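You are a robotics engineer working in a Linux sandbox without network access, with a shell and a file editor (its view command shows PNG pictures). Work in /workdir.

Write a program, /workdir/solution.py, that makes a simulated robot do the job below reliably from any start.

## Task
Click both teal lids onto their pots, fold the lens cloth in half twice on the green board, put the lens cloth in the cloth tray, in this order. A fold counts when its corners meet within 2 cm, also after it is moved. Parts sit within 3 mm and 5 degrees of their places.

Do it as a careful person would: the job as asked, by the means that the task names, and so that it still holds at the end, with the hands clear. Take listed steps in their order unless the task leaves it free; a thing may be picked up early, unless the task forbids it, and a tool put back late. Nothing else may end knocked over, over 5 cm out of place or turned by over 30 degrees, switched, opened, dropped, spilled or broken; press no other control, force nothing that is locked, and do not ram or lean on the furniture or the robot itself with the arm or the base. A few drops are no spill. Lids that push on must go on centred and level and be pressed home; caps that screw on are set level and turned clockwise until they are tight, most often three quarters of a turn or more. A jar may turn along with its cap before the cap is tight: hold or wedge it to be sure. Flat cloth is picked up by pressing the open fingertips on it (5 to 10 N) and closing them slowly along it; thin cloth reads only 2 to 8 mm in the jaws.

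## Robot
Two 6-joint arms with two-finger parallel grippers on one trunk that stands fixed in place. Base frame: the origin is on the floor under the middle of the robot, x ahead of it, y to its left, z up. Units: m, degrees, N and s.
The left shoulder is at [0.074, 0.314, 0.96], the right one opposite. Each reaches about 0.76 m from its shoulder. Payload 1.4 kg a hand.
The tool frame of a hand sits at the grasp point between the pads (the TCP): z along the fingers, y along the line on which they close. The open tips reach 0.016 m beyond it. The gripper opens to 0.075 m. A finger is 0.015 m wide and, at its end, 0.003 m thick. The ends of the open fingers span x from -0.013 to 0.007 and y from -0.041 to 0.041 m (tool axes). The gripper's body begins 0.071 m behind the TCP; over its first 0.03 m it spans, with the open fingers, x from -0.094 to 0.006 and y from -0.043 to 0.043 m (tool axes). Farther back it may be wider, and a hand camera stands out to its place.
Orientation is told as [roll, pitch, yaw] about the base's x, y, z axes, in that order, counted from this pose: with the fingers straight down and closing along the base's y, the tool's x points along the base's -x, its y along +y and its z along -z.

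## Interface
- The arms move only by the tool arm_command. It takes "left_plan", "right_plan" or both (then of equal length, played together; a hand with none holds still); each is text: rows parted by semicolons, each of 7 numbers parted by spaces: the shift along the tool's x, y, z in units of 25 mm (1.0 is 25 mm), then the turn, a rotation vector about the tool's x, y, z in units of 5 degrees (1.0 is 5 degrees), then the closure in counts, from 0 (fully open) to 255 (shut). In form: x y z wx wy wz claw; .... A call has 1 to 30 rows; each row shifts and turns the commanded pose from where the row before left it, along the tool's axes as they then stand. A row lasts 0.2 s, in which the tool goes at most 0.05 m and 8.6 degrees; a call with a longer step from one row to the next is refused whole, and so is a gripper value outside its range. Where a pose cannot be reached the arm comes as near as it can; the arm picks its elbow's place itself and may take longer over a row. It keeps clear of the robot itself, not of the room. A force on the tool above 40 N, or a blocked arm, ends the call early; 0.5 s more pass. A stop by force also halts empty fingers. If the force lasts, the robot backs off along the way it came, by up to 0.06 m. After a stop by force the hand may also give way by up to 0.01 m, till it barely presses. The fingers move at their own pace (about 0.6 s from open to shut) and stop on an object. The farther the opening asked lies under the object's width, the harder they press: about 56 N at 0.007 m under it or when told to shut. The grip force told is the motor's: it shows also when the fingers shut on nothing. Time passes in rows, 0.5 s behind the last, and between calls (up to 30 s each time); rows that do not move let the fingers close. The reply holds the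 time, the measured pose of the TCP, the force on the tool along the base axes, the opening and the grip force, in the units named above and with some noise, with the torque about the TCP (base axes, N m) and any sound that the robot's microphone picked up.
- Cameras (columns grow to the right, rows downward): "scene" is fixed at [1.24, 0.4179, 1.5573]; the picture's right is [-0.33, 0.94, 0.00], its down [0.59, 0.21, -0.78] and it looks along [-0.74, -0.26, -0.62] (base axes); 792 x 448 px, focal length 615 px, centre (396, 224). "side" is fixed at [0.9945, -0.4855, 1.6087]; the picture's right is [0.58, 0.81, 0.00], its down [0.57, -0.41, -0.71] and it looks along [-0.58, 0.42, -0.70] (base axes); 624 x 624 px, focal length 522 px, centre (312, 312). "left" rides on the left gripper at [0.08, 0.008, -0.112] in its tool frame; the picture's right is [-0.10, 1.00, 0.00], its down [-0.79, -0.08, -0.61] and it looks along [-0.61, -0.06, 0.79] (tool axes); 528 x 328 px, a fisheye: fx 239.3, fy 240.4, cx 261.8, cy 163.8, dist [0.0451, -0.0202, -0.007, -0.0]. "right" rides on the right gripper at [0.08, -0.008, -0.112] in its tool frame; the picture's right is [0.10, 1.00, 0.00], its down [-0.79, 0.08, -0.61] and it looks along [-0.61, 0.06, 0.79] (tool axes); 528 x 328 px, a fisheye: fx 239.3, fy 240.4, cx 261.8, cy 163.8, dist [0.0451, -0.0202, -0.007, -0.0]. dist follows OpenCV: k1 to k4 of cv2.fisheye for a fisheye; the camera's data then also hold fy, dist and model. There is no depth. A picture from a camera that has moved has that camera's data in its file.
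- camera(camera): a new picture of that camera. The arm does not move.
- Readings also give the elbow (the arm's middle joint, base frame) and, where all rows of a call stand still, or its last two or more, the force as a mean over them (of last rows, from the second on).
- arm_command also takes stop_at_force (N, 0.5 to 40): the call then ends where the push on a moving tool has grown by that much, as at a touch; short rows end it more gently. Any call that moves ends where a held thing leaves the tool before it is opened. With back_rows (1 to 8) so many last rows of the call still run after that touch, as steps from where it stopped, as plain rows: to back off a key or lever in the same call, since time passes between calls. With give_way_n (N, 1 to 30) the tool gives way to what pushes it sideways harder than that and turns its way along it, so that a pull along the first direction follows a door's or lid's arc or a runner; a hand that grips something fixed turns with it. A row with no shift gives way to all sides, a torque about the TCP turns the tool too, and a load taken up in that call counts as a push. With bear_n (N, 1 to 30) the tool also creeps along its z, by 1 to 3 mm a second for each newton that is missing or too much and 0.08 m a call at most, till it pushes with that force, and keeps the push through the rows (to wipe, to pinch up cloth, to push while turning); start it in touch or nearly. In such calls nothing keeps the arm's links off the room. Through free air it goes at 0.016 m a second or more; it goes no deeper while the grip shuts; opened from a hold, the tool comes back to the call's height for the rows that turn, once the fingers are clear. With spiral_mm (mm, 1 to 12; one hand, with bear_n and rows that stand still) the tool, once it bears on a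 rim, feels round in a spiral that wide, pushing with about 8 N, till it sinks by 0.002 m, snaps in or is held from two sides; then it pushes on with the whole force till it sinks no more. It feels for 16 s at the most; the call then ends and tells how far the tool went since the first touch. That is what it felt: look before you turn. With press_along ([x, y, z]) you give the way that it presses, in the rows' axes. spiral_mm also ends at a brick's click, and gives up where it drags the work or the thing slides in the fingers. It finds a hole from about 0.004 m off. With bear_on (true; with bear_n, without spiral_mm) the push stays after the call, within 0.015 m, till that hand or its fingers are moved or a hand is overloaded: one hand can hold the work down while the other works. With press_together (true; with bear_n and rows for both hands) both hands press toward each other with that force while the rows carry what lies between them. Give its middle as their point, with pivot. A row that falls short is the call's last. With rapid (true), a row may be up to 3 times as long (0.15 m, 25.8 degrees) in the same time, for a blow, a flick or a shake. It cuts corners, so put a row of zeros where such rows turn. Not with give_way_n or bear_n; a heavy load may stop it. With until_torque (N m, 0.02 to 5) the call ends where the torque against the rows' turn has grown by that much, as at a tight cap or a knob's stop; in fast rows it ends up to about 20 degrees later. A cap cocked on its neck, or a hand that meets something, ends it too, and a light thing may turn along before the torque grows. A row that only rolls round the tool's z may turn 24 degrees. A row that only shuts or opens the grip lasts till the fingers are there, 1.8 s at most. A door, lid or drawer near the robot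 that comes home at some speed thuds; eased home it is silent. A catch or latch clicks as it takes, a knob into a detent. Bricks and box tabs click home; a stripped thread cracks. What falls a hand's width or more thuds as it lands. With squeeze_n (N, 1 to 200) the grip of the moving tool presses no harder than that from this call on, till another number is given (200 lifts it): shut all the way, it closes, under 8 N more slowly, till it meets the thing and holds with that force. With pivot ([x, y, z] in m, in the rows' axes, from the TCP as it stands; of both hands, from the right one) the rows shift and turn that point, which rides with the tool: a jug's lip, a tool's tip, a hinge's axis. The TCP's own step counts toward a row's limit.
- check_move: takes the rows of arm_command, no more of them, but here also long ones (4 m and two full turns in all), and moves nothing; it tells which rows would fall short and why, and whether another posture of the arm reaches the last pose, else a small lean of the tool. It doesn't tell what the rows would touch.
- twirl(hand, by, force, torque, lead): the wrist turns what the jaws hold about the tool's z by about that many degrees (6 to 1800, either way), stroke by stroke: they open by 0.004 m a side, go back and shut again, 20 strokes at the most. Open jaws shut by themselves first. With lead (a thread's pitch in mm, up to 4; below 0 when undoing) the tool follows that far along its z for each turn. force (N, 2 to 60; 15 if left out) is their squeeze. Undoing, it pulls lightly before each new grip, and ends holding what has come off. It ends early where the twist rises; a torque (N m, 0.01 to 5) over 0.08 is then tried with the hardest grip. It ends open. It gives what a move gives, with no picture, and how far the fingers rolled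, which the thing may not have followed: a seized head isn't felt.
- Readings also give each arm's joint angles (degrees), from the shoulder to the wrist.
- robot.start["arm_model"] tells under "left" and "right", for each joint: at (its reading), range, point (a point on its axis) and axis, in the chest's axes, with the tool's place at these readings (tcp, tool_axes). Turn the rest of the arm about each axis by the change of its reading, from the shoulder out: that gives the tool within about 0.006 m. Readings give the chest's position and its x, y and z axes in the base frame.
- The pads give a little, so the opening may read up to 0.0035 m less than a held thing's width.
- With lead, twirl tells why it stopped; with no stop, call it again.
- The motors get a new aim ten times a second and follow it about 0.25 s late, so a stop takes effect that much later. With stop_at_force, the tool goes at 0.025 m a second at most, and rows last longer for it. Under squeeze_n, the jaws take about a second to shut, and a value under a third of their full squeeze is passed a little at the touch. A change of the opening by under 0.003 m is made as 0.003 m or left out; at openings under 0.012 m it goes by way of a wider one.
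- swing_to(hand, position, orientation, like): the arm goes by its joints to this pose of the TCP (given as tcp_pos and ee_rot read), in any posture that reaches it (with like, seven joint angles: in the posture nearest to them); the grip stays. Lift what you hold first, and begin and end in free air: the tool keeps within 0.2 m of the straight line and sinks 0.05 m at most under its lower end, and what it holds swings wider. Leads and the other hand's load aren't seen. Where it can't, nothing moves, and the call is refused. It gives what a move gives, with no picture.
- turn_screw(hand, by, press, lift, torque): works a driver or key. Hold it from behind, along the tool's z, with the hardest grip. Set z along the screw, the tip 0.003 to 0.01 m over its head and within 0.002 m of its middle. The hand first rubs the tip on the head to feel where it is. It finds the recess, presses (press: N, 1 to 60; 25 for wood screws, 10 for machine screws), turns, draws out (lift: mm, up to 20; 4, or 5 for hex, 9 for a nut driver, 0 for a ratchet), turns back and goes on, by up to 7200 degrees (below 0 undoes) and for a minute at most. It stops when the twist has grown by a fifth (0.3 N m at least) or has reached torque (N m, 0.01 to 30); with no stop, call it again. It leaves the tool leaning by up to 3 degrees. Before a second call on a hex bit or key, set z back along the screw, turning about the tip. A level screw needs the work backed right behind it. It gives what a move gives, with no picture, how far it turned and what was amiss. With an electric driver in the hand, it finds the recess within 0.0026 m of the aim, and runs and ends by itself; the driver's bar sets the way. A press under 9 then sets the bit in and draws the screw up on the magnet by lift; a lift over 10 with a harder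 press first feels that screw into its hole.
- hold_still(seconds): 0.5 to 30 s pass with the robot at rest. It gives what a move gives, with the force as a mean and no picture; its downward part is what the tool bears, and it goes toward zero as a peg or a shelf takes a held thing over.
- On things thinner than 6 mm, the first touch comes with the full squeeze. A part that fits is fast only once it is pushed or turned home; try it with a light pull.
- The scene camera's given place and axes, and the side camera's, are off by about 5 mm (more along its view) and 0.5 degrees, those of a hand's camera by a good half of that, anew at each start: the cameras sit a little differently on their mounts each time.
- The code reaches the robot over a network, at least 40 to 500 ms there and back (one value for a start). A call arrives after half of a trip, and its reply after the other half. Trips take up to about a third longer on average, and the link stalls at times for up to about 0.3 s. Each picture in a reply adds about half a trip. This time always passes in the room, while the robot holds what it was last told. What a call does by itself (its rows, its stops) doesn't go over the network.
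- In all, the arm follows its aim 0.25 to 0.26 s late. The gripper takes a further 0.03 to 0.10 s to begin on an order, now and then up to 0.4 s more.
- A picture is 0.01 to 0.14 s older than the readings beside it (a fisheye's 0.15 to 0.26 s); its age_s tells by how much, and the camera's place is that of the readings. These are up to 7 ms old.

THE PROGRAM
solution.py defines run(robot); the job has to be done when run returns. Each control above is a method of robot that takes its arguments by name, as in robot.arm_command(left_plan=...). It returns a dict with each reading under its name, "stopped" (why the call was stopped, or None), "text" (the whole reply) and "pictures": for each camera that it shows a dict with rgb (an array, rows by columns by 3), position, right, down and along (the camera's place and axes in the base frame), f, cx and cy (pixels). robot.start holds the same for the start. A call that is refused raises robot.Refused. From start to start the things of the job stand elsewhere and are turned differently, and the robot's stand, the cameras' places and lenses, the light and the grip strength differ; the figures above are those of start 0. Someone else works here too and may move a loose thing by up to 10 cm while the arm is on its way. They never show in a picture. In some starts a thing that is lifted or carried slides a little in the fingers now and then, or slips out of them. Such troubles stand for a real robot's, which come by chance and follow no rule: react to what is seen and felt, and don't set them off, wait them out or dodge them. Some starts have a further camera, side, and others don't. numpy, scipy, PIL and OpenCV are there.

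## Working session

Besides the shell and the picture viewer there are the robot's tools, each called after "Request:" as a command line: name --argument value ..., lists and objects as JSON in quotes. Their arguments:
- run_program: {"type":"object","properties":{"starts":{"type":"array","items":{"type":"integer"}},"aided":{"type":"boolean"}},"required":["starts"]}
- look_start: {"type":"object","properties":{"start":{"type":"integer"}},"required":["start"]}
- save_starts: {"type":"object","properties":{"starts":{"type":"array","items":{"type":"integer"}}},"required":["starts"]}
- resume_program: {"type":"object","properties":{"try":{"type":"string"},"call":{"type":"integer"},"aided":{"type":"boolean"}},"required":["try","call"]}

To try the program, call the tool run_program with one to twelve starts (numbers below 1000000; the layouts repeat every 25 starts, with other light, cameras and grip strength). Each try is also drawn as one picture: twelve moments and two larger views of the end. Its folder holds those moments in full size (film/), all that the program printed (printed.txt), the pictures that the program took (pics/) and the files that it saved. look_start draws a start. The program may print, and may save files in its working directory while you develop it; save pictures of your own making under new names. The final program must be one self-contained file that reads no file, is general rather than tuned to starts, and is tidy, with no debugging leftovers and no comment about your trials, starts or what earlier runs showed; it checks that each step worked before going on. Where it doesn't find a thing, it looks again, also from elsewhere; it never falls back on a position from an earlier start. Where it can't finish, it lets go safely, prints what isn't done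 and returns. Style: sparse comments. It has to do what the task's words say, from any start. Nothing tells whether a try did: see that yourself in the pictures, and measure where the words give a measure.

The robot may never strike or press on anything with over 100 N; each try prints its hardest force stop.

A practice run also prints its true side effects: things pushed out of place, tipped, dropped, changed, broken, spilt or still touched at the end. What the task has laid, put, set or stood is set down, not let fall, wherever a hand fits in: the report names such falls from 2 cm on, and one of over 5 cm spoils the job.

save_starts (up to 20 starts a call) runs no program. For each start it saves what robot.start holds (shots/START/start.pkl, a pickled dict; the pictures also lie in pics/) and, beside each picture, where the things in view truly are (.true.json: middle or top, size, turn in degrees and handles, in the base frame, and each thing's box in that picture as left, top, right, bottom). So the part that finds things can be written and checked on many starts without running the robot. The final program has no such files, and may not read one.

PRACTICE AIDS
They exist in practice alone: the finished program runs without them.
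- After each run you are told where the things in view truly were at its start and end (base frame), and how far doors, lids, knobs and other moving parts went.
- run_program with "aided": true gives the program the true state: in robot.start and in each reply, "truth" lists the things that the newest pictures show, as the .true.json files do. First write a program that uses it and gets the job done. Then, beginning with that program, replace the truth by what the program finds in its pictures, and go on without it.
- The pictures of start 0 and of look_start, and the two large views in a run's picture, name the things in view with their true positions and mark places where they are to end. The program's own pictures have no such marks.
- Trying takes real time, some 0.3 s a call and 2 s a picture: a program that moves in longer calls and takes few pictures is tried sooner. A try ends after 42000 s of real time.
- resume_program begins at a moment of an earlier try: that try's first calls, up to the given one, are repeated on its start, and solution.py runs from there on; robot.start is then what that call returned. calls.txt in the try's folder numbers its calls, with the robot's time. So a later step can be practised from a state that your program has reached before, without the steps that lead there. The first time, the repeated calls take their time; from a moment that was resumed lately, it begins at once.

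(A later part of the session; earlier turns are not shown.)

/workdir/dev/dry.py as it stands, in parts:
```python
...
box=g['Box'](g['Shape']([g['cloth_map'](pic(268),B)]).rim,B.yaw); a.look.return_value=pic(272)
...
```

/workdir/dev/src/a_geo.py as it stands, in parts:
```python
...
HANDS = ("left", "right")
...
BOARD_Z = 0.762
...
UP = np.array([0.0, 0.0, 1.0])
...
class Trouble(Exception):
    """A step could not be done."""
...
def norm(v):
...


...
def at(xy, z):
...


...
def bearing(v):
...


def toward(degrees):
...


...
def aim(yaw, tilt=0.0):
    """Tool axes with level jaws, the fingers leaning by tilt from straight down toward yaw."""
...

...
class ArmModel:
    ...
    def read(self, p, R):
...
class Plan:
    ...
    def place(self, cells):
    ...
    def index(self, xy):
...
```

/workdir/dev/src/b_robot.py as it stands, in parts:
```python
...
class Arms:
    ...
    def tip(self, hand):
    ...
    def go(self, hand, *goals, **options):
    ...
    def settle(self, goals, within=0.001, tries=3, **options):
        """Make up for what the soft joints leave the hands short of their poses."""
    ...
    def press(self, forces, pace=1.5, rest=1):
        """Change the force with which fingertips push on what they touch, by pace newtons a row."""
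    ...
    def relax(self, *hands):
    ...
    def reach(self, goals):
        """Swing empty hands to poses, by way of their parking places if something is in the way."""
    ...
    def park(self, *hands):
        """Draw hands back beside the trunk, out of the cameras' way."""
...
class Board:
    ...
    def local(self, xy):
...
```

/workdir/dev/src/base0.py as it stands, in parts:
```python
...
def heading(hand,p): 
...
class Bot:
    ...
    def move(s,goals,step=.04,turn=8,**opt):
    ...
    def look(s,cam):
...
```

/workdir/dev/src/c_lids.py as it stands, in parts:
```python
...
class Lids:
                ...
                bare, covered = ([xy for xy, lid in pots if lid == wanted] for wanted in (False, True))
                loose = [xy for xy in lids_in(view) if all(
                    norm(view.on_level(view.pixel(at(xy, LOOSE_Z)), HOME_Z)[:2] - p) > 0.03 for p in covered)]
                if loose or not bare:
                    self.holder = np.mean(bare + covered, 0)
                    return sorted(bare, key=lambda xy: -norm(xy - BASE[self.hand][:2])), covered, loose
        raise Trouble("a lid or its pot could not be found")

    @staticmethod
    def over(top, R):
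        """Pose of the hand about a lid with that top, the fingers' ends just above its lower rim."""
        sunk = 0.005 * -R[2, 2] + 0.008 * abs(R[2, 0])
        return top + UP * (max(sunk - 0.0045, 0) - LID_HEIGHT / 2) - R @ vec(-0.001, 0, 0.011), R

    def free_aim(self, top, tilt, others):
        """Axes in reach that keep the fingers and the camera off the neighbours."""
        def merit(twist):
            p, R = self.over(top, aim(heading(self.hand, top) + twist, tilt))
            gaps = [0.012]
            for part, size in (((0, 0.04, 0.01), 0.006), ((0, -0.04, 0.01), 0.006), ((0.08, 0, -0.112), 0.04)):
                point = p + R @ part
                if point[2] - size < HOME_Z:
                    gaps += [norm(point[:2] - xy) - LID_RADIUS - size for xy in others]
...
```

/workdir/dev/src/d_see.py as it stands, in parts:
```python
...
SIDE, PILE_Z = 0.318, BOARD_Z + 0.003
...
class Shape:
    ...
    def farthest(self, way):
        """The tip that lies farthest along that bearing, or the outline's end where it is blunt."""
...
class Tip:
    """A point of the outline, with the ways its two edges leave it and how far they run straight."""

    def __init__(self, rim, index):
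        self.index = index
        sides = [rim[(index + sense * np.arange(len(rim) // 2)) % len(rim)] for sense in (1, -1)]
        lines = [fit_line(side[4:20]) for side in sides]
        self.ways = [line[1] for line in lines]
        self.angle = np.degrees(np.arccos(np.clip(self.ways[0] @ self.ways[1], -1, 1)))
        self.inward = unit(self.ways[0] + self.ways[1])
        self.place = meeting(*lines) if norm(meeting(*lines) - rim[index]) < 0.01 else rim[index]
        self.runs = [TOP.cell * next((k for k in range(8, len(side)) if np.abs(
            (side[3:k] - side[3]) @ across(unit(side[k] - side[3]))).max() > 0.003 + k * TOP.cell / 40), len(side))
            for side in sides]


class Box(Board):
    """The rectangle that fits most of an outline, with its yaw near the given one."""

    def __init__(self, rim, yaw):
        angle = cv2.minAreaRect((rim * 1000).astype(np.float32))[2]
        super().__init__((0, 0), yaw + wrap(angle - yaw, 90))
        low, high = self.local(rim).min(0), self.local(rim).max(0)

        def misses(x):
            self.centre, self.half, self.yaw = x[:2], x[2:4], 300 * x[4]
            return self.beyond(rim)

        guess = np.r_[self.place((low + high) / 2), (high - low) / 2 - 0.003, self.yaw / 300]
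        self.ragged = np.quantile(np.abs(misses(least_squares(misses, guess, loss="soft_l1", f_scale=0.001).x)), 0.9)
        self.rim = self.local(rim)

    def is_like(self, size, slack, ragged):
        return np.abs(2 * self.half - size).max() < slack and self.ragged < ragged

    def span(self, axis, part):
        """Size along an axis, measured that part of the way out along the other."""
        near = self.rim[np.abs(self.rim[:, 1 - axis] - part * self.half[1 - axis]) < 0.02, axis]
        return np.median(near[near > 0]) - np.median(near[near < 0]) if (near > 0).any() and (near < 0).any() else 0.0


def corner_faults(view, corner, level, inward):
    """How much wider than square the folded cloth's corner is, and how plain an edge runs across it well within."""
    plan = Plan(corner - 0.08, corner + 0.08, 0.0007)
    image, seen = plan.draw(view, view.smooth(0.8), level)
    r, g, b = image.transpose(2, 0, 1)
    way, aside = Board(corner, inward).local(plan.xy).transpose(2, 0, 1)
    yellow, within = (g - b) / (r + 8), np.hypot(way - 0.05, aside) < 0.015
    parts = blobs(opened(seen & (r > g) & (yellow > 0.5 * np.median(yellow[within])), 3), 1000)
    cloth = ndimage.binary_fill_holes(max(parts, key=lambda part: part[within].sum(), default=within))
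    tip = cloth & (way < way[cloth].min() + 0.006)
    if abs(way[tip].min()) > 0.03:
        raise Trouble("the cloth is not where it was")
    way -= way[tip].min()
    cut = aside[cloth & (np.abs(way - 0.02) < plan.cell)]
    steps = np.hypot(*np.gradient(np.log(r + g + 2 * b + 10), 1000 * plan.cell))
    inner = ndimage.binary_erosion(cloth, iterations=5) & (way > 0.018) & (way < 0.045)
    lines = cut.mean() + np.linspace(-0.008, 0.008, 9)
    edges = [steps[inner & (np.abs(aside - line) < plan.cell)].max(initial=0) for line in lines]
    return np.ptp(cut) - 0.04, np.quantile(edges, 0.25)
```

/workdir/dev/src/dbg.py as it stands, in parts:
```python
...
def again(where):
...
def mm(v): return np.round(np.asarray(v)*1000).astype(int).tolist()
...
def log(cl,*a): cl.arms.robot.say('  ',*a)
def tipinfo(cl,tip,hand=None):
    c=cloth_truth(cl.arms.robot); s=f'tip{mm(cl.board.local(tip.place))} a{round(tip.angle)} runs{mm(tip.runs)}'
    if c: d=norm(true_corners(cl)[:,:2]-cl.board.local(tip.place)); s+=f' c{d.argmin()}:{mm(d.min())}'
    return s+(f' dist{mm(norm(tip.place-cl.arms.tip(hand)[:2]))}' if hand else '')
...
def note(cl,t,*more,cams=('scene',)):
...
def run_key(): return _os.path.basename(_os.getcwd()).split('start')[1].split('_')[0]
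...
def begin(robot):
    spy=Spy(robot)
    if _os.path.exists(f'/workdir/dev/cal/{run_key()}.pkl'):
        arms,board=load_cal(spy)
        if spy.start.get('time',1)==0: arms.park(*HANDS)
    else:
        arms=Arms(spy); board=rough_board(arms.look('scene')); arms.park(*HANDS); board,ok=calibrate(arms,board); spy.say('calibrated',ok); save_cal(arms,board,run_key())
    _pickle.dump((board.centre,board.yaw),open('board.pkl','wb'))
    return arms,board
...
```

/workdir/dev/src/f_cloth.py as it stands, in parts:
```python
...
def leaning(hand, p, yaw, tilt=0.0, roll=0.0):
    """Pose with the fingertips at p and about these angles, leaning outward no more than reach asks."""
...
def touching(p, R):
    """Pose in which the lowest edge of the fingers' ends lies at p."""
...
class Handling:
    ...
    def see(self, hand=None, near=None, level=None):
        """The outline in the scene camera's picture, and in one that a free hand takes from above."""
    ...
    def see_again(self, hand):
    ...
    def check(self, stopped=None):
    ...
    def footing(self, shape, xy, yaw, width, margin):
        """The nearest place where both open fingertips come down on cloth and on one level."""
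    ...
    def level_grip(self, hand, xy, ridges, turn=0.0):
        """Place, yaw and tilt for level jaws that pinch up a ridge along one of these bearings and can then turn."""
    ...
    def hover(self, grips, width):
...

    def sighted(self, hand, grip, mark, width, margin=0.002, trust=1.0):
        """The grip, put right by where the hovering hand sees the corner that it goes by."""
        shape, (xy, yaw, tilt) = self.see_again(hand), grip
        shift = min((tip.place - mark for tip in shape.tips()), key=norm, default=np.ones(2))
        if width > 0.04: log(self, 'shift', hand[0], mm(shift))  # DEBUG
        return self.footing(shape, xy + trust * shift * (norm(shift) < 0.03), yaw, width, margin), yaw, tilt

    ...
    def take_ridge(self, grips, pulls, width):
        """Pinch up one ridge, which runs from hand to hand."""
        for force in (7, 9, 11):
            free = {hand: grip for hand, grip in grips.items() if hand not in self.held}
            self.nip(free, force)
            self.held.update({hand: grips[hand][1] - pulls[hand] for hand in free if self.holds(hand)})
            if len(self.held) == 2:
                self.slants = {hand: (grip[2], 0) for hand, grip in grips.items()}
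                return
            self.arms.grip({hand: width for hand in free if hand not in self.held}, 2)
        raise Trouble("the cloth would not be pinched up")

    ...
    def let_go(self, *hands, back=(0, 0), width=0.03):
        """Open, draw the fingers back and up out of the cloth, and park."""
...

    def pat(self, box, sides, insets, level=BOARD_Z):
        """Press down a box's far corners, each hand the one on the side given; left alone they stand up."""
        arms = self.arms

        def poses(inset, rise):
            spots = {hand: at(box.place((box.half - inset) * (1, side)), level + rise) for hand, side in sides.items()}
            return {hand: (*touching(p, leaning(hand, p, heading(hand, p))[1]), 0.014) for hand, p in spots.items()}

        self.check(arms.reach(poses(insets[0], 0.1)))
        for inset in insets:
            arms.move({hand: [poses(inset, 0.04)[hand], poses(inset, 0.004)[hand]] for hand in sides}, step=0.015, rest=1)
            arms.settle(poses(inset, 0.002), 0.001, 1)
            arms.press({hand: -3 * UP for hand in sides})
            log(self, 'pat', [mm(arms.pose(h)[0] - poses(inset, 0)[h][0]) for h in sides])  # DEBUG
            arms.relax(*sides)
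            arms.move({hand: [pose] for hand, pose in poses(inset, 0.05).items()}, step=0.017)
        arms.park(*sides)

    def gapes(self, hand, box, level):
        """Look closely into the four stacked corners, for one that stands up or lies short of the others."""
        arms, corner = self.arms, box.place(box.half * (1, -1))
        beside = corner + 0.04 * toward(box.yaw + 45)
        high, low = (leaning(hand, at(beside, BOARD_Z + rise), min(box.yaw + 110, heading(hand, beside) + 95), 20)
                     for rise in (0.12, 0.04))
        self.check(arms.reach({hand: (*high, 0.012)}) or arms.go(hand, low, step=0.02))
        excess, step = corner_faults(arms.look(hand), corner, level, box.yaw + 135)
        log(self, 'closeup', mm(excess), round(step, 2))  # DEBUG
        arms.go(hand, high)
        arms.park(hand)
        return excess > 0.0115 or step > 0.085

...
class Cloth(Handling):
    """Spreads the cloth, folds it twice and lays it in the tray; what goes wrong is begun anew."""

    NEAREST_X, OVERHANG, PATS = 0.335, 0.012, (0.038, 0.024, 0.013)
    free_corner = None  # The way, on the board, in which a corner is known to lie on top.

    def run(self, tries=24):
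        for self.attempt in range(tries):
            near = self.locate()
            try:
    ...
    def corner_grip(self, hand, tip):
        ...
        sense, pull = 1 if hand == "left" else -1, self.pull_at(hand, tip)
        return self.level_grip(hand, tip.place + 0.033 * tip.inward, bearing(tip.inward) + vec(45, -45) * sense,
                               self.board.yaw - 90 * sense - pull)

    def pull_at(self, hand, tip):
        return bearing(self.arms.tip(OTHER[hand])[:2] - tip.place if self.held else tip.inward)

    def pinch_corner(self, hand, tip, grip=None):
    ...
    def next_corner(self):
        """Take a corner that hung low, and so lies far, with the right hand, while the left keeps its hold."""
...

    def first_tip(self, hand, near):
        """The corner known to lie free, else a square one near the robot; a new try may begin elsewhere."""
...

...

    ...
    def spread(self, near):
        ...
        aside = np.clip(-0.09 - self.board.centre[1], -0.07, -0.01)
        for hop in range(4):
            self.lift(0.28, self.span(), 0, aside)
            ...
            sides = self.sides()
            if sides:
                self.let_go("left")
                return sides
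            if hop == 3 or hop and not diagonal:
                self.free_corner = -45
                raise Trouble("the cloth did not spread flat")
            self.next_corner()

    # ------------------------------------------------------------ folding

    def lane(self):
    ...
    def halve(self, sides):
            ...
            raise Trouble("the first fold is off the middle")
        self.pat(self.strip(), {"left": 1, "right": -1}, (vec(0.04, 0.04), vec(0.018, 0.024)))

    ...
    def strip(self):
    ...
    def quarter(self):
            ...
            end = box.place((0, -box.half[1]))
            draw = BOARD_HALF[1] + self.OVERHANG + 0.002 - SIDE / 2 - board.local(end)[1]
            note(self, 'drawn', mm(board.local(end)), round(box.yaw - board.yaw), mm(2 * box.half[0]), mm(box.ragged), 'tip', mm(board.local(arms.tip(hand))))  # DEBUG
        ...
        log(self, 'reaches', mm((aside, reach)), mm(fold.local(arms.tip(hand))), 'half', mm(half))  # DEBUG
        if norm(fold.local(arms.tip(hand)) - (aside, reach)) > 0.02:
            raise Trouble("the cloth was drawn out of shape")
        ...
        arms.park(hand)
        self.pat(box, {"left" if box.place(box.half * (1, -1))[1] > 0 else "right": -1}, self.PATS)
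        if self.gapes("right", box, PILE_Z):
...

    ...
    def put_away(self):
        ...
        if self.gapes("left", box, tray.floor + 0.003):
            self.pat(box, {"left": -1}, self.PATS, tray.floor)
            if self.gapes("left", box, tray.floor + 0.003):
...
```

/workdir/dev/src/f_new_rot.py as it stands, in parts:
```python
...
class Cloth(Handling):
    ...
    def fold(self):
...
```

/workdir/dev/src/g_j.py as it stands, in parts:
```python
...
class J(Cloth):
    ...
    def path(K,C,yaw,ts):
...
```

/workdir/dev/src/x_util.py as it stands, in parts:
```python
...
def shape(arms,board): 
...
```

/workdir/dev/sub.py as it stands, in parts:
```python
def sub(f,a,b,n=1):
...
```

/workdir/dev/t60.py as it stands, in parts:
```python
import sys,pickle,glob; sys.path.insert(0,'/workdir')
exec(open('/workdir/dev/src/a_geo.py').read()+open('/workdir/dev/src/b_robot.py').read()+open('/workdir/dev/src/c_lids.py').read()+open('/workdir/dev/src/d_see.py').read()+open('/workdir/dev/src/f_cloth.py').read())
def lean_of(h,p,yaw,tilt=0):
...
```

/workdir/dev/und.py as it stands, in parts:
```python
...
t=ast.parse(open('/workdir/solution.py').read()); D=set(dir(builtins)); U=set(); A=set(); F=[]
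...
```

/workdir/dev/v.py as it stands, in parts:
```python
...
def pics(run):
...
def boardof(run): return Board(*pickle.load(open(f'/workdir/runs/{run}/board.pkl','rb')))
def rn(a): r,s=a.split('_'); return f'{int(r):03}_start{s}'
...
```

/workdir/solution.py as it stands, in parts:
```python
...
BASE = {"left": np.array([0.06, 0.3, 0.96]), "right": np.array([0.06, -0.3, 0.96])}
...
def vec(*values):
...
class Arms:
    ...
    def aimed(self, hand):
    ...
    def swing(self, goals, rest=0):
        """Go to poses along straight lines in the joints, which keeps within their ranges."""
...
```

```bash
cd /workdir/dev; cp src/f_cloth.py src/f_old15.py; cat > p1.py <<'E'
from sub import sub
import re
s=open('src/f_cloth.py').read()
a=s.index('    def pat(self'); b=s.index('    def gapes(')
s=s[:a]+'''    def pat(self, box, insets):
        """Press down the far corners of a box, each hand the one on its side."""
        arms = self.arms

        def poses(inset, rise):
            spots = {hand: at(box.place((box.half - inset) * (1, side)), BOARD_Z + rise) for hand, side in zip(HANDS, (1, -1))}
            return {hand: (*touching(p, leaning(hand, p, heading(hand, p))[1]), 0.014) for hand, p in spots.items()}

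        self.check(arms.reach(poses(insets[0], 0.1)))
        for inset in insets:
            arms.move({hand: [poses(inset, 0.04)[hand], poses(inset, 0.004)[hand]] for hand in HANDS}, step=0.015, rest=1)
            arms.settle(poses(inset, 0.002), 0.001, 1)
            arms.press({hand: -3 * UP for hand in HANDS})
            arms.relax(*HANDS)
            arms.move({hand: [pose] for hand, pose in poses(inset, 0.05).items()}, step=0.017)
        arms.park(*HANDS)

    def knead(self, box, level):
        """A creased top corner stands up. Buckle the cloth behind it the other way, and smooth it out again."""
        arms, width, corner, inward = self.arms, 0.036, box.place(box.half * (1, -1)), toward(box.yaw + 135)
        hand = "left" if corner[1] > 0 else "right"
        grip = self.level_grip(hand, corner + 0.04 * inward, [box.yaw + 45])
        if not grip:
            return
        self.hover({hand: grip}, width)
        corner = corner + self.drift(self.see_again(hand), corner)

        def pose(depth, rise):
            return touching(at(corner + (depth + width / 2) * inward, level + rise), aim(*grip[1:]))

        for depth, narrowed in ((0.021, 0.02), (0.016, 0.024), (0.036, width)):
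            self.check(arms.go(hand, pose(depth + 0.012, 0.032), step=0.03, rest=1))
            arms.settle({hand: pose(depth + 0.012, 0.03)}, 0.0015, 1)
            arms.go(hand, pose(depth + 0.01, 0.022), pose(depth, 0.012), pose(depth, 0.004), step=0.008)
            arms.press({hand: -3.5 * UP}, pace=2)
            off = mm(arms.pose(hand)[0] - pose(depth, 0)[0])  # DEBUG
            for opening in (narrowed, width):
                arms.grip({hand: opening}, 4)
                if opening < width: arms.look(hand)  # DEBUG
            arms.relax(hand)
            arms.go(hand, pose(depth, 0.035), step=0.015)
            note(self, 'hang', 'knead', hand[0], grip[2], off)  # DEBUG
        arms.go(hand, leaning(hand, at(corner, level + 0.1), *grip[1:]))
        arms.park(hand)

'''+s[b:]
open('src/f_cloth.py','w').write(s)
F='f_cloth.py'
sub(F,'''    def sighted(self''','''    @staticmethod
    def drift(shape, mark):
        """How far from its mark the shape has a corner; nothing if it has none there."""
        shift = min((tip.place - mark for tip in shape.tips()), key=norm, default=np.ones(2))
        return shift * (norm(shift) < 0.03)

    def sighted(self''')
sub(F,'''        shift = min((tip.place - mark for tip in shape.tips()), key=norm, default=np.ones(2))
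        if width > 0.04: log(self, 'shift', hand[0], mm(shift))  # DEBUG
        return self.footing(shape, xy + trust * shift * (norm(shift) < 0.03), yaw''','''        return self.footing(shape, xy + trust * self.drift(shape, mark), yaw''')
sub(F,'for force in (7, 9, 11):','for force in (9.5, 11, 12):')
sub(F,'NEAREST_X, OVERHANG, PATS = 0.335, 0.012, (0.038, 0.024, 0.013)','NEAREST_X, OVERHANG = 0.335, 0.01')
sub(F,'self.OVERHANG + 0.002 - SIDE','self.OVERHANG + 0.004 - SIDE')
sub(F,'self.pat(self.strip(), {"left": 1, "right": -1}, (','self.pat(self.strip(), (')
sub(F,'''self.pat(box, {"left" if box.place(box.half * (1, -1))[1] > 0 else "right": -1}, self.PATS)''','self.knead(box, BOARD_Z)')
sub(F,'self.pat(box, {"left": -1}, self.PATS, tray.floor)','self.knead(box, tray.floor)')
sub(F,'if norm(fold.local(arms.tip(hand)) - (aside, reach)) > 0.02:','if norm(fold.local(arms.tip(hand)) - (aside, reach)) > 0.02 or fold.local(arms.tip(hand))[1] < 0.127:')
sub(F,'''            if sides:
                self.let_go("left")
                return sides
            if hop == 3 or hop and not diagonal:
                self.free_corner = -45
                raise Trouble("the cloth did not spread flat")
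            self.next_corner()
''','''            if sides:
                self.let_go("left")
                return sides
            if hop < 4 and not diagonal and self.take_far_corners():
                continue
            if hop == 4 or hop and not diagonal:
                self.free_corner = -45
                raise Trouble("the cloth did not spread flat")
            self.next_corner()
''')
sub(F,'for hop in range(4):','for hop in range(5):')
sub(F,'''    def first_tip(self''','''    def take_far_corners(self):
        """Change to the far corners, if they lie out with a whole edge between them."""
        tips = {hand: self.shape.farthest(self.board.yaw + way) for hand, way in zip(HANDS, (45, -45))}
        edge = tips["left"].place - tips["right"].place
        if abs(norm(edge) - SIDE + 0.01) > 0.04 or self.shape.area < 0.55 * SIDE ** 2:
            return False
        self.let_go("left")
        self.see("left", self.board.place((0.02, 0.07)))
        for hand, way in zip(HANDS, (-45, -135)):
            note(self, 'far', tipinfo(self, self.shape.farthest(bearing(edge) + way)))  # DEBUG
            self.pinch_corner(hand, self.shape.farthest(bearing(edge) + way))
        return True

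    def first_tip(self''')
sub('dbg.py',"if _os.path.exists(f'/workdir/dev/cal/{run_key()}.pkl'):","if _os.path.exists(f'/workdir/dev/cal/{run_key()}.pkl') and _os.path.exists(f'/workdir/shots/{run_key()}'):")
E
PYTHONPATH=. python3 p1.py; python3 und.py; cat dry.py; cat st.py; grep -n -A22 'def find_tray' src/c_lids.py | head -40
```

```text
undefined set() unused ['Lids', 'closeups', 'corners_now', 'ptest']
import pickle,sys
from unittest.mock import MagicMock
exec(open('/workdir/dev/v.py').read().split("if __name__")[0]); P=pics(rn('179_7')); B=boardof(rn('179_7'))
g={}; exec(open('/workdir/solution.py').read(),g); g['note']=lambda *a,**k:print(a[1:]); g['log']=lambda cl,*a:print(a)
a=MagicMock(); a.reach.return_value=a.go.return_value=a.swing.return_value=None; a.pose.return_value=(np.zeros(3),np.eye(3))
cl=g['Cloth'](a,B,[vec(.59,.2),vec(.59,.12)]); pic=lambda n:[p for p in P if p[0]<=n][-1][2]
box=g['Box'](g['Shape']([g['cloth_map'](pic(268),B)]).rim,B.yaw); a.look.return_value=pic(272)
cl.pat(box,{'left':1,'right':-1},(vec(.04,.04),vec(.018,.024))); cl.pat(box,{'left':-1},cl.PATS); print(cl.gapes('right',box,.765))
for h,c in(('right',(.54,.08)),('right',(.57,-.17)),('right',(.45,-.11)),('left',(.6,.33)),('left',(.48,.31)),('left',(.58,.48))):
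    p,R=g['leaning'](h,at(vec(*c)+.03,.815),110,25); cam=p+R@vec(.08,0,-.112); print(h,c,(cam-at(c,.765)).round(3),round(leeway(h,p,R),1))
for c in((.48,.31),(.5,.4),(.53,.33),(.6,.33),(.62,.3)):
  for rel,t in((100,25),(90,25),(95,15),(100,10),(80,20)):
    h='left'; b=at(vec(*c)+.03,.807); p,R=g['leaning'](h,b,heading(h,b)+rel,t); cam=p+R@vec(.08,0,-.112); print(c,rel,t,(cam-at(c,.757)).round(3),inverse(h,p,R)[0].round())
import sys,glob,re
for a in sys.argv[2:]:
  for f in sorted(glob.glob(f'/workdir/runs/{int(a):03}_start*/notes.txt'),key=lambda f:int(f.split('start')[1].split('/')[0].split('_')[0])):
    s=f.split('start')[1].split('/')[0]; L=open(f).read().splitlines()
    if sys.argv[1]=='-':
        out=[]
        for l in L:
            m=re.match(r'\[(\d+)\] t(\d+) +(\w+)(.*)',l)
            if not m: continue
            n,t,k,r=m.groups()
            if k=='lids': out.append(f'lids@{t}'+('' if len(re.findall(r'79[67]\], 0',r))==2 else '!!'))
            elif k=='calibrated' and 'False' in r: out.append('CAL!!')
            elif k=='SLIP': out.append(f'X[{n}]'+r.split('[[')[0].strip().replace('the cloth ','')[:22]+'|')
            elif k=='pinch': out.append('p' if float(r.split()[-1])>.0005 else 'm')
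            elif k in('trail','triangle','flat','fetch'): out.append({'trail':'T','triangle':'^','flat':'F','fetch':'fetch'}[k])
            elif k=='stretch': out.append('s'+str(eval(r)[-1]))
            elif k=='CRASH': out.append('CRASH')
            elif k=='layed': out.append('l')
            elif k=='half': p=re.search(r'STAG (\S*)',r) or re.search(r'pairs (\[.*?\],\[.*?\])',r.replace('] [','],[')); out.append('H%d'%max(sum(x*x for x in q)**.5 for q in eval(p[1]))+f'[{n}]' if p else f'H[{n}]')
            elif k in('quarter','tray') and 'GAP' in r: out.append(k[0].upper()*(1+(k=='tray'))+re.search(r'GAP (\d+)',r)[1]+f'[{n}]'+'|'*(k=='tray'))
        print(f'{s:>4}',re.sub(r'(?<=[pmT^F]) (?=[pmT^F]\b|[T^] )','',' '.join(out)),'t',L[-1].split()[1] if L else '')
    else:
        for l in L:
            if re.search(sys.argv[1],l): print(f'{int(a)}_{s}',l[:230])
26:def find_tray(view):
27-    """The square that is grey within and wood without."""
28-    image, seen = BENCH.draw(view, view.smooth(), 0.76)
29-    grey, offsets = np.clip(hues(image)[1], -0.35, 0.0) * seen, stencil(BENCH, 0.2)
30-    best, tray = 0.12, None
31-    for yaw in range(-45, 45, 3):
32-        beyond = Tray((0, 0), yaw).beyond(offsets)
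33-        bands = [((low < beyond) & (beyond < high)) * 1.0 for low, high in ((-0.025, 0), (0, 0.02))]
34-        shares = [mean_under(seen, band) for band in bands]
35-        inner, outer = (mean_under(grey, band) / (share + 0.05) for band, share in zip(bands, shares))
36-        score = (inner - outer) * (np.minimum(*shares) > 0.5) * (inner > -0.15) * (BENCH.xy[..., 1] > 0.15)
37-        if score.max() > best:
38-            best, tray = score.max(), Tray(BENCH.xy.reshape(-1, 2)[score.argmax()], yaw)
39-    return tray
40-
41-
42-def round_tops(view, z, radius, coloured):
43-    """Middles of the plain round tops of that size and colour at height z, the clearest first."""
44-    image, seen = LEFT_SIDE.draw(view, view.smooth(), z)
45-    offsets = stencil(LEFT_SIDE, radius + 0.006)
46-    ring = np.exp(-((norm(offsets) - radius) / LEFT_SIDE.cell) ** 2)
47-    core = (norm(offsets) < radius - 0.005) * 1.0
48-    gx, gy = (cv2.Sobel(np.log(image + 6), -1, *order) / 8 * seen[..., None] for order in ((1, 0), (0, 1)))
```

```bash
cd /workdir/dev; cat > p1.py <<'E'
from sub import sub
sub('f_cloth.py','''        if abs(norm(edge) - SIDE + 0.01) > 0.04 or self.shape.area < 0.55 * SIDE ** 2:
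''','''        if (abs(norm(edge) - SIDE + 0.01) > 0.04 or self.shape.area < 0.55 * SIDE ** 2
                or any(norm(tips["left"].hold - pot) < 0.08 for pot in self.pots)):
''')
s=open('src/f_cloth.py').read()
s=s.replace('tip.place + 0.033 * tip.inward','tip.hold')
open('src/f_cloth.py','w').write(s)
sub('f_cloth.py','''            place = tip.hold
            if tip.angle > least and norm(place - arms.tip("right")[:2]) > 0.22 and self.board.local(place)[0] > -0.145:''','''            if tip.angle > least and norm(tip.hold - arms.tip("right")[:2]) > 0.22 and self.board.local(tip.hold)[0] > -0.145:''')
sub('f_cloth.py','''            place = tip.hold
            return (norm(tip.place) + max(abs(tip.angle - 90) - 15, 0) / 100 + self.chance.uniform(0, 0.2) * bool(self.attempt)
                    + 10 * max(-0.16 - self.board.local(place)[0], 0) * bool(self.attempt)
                    + 10 * max(norm(place - BASE[hand][:2]) - 0.58, 0) + sum(norm(place - pot) < 0.08 for pot in self.pots))''','''            anew = self.chance.uniform(0, 0.2) + 10 * max(-0.16 - self.board.local(tip.hold)[0], 0)
            return (norm(tip.place) + max(abs(tip.angle - 90) - 15, 0) / 100 + anew * bool(self.attempt)
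                    + 10 * max(norm(tip.hold - BASE[hand][:2]) - 0.58, 0) + self.by_pots(tip))''')
sub('f_cloth.py','''        if (abs(norm(edge) - SIDE + 0.01) > 0.04 or self.shape.area < 0.55 * SIDE ** 2
                or any(norm(tips["left"].hold - pot) < 0.08 for pot in self.pots)):
''','''        if abs(norm(edge) - SIDE + 0.01) > 0.04 or self.shape.area < 0.55 * SIDE ** 2 or self.by_pots(tips["left"]):
''')
sub('f_cloth.py','''    def pull_at(self''','''    def by_pots(self, tip):
        return any(norm(tip.hold - pot) < 0.08 for pot in self.pots)

    def pull_at(self''')
s=open('src/d_see.py').read()
a=s.index('        self.runs = '); b=s.index('\n\nclass Box')
s=s[:a]+'        self.hold = self.place + 0.033 * self.inward\n'+s[b:]
s=s.replace('with the ways its two edges leave it and how far they run straight.','with its angle, the way into the cloth and the place to take hold of it.')
s=s.replace('self.ways','ways')
a=s.index('\n    def span(self'); b=s.index('\n\ndef corner_faults')
span=s[a:b]; s=s[:a]+s[b:]
open('src/d_see.py','w').write(s)
d=open('src/dbg.py').read().replace(' runs{mm(tip.runs)}','')
import textwrap
open('src/dbg.py','w').write(d+textwrap.dedent(span)+'\nBox.span=span\n')
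E
PYTHONPATH=. python3 p1.py; sed -i "s/elif k=='layed'/elif k=='far': out.append('f')\n            elif k=='closeup': out.append('c'+r.strip().replace(' 0.','\/'))\n            elif k=='layed'/" st.py
./x 'ld=Lids(arms,board); ld.run(); cl.pots=ld.pressed; arms.robot.say("lids",arms.robot.lids()); LIMIT=arms.robot.t+520; AGAIN[:]=["tray"]*4; guarded(cl.run)'; python3 und.py
cat > dry.py <<'E'
import pickle,sys
from unittest.mock import MagicMock
exec(open('/workdir/dev/v.py').read().split("if __name__")[0]); P=pics(rn('187_0')); B=boardof(rn('187_0'))
g={}; exec(open('/workdir/solution.py').read(),g); g['note']=lambda *a,**k:print(a[1:]); g['log']=lambda cl,*a:print(a); g['tipinfo']=lambda cl,t,*a:cl.board.local(t.place)
a=MagicMock(); a.reach.return_value=a.go.return_value=a.swing.return_value=a.move.return_value=a.grip.return_value=None; a.pose.return_value=a.aimed.return_value=(vec(.4,.1,.8),g['DOWN']); a.tip.return_value=vec(.4,.1,.8); a.width.return_value=.002
cl=g['Cloth'](a,B,[vec(.59,.3),vec(.59,.32)]); pic=lambda n:[p for p in P if p[0]<=n][-1][2]
cl.shape=g['Shape']([g['cloth_map'](pic(6),B)]); box=g['Box'](cl.shape.rim,B.yaw); a.look.return_value=pic(11)
cl.pat(box,(vec(.04,.04),vec(.018,.024))); cl.knead(box,.762); a.look.return_value=pic(57); print(cl.gapes('right',box,.765), g['boxinfo'](cl,box))
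P=pics(rn('182_20')); cl.board=boardof(rn('182_20')); a.look.return_value=pic(149); g['overhead']=lambda *a:(0,0); cl.see('left'); cl.held={'left':0}; print(cl.take_far_corners(),cl.held)
E
python3 dry.py
```

```text
built
undefined set() unused ['closeups', 'corners_now', 'reheld']
('hang', 'knead', 'l', np.float64(0.0), [-82, 47, 22])
('hang', 'knead', 'l', np.float64(0.0), [-85, 51, 22])
('hang', 'knead', 'l', np.float64(0.0), [-71, 36, 22])
('closeup', 12, np.float32(0.12))
True box[164, 166] at[-61, 117] yaw1 rag2 wx[164, 164] wy[168, 164]
('far', array([0.04862592, 0.18718338]))
('pinch', 'l', 'yaw', -93, 'tilt', np.float64(32.5), 'off', [-158, -1, 21], [-158, -1, 21], 'w', 0.002)
('far', array([ 0.0768793 , -0.13500787]))
('pinch', 'r', 'yaw', 87, 'tilt', np.float64(15.0), 'off', [-160, 276, 21], [-160, 276, 21], 'w', 0.002)
True {'left': np.float64(-300.9669444671848), 'right': np.float64(-33.60520250440348)}
```

```bash
cd /workdir/dev; sed -i 's/excess > 0.0115 or step > 0.085/excess > 0.014 or step > 0.14/' src/f_cloth.py; ./x 'ld=Lids(arms,board); ld.run(); cl.pots=ld.pressed; arms.robot.say("lids",arms.robot.lids()); LIMIT=arms.robot.t+520; AGAIN[:]=["tray"]*4; guarded(cl.run)'
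```

```text
built
```

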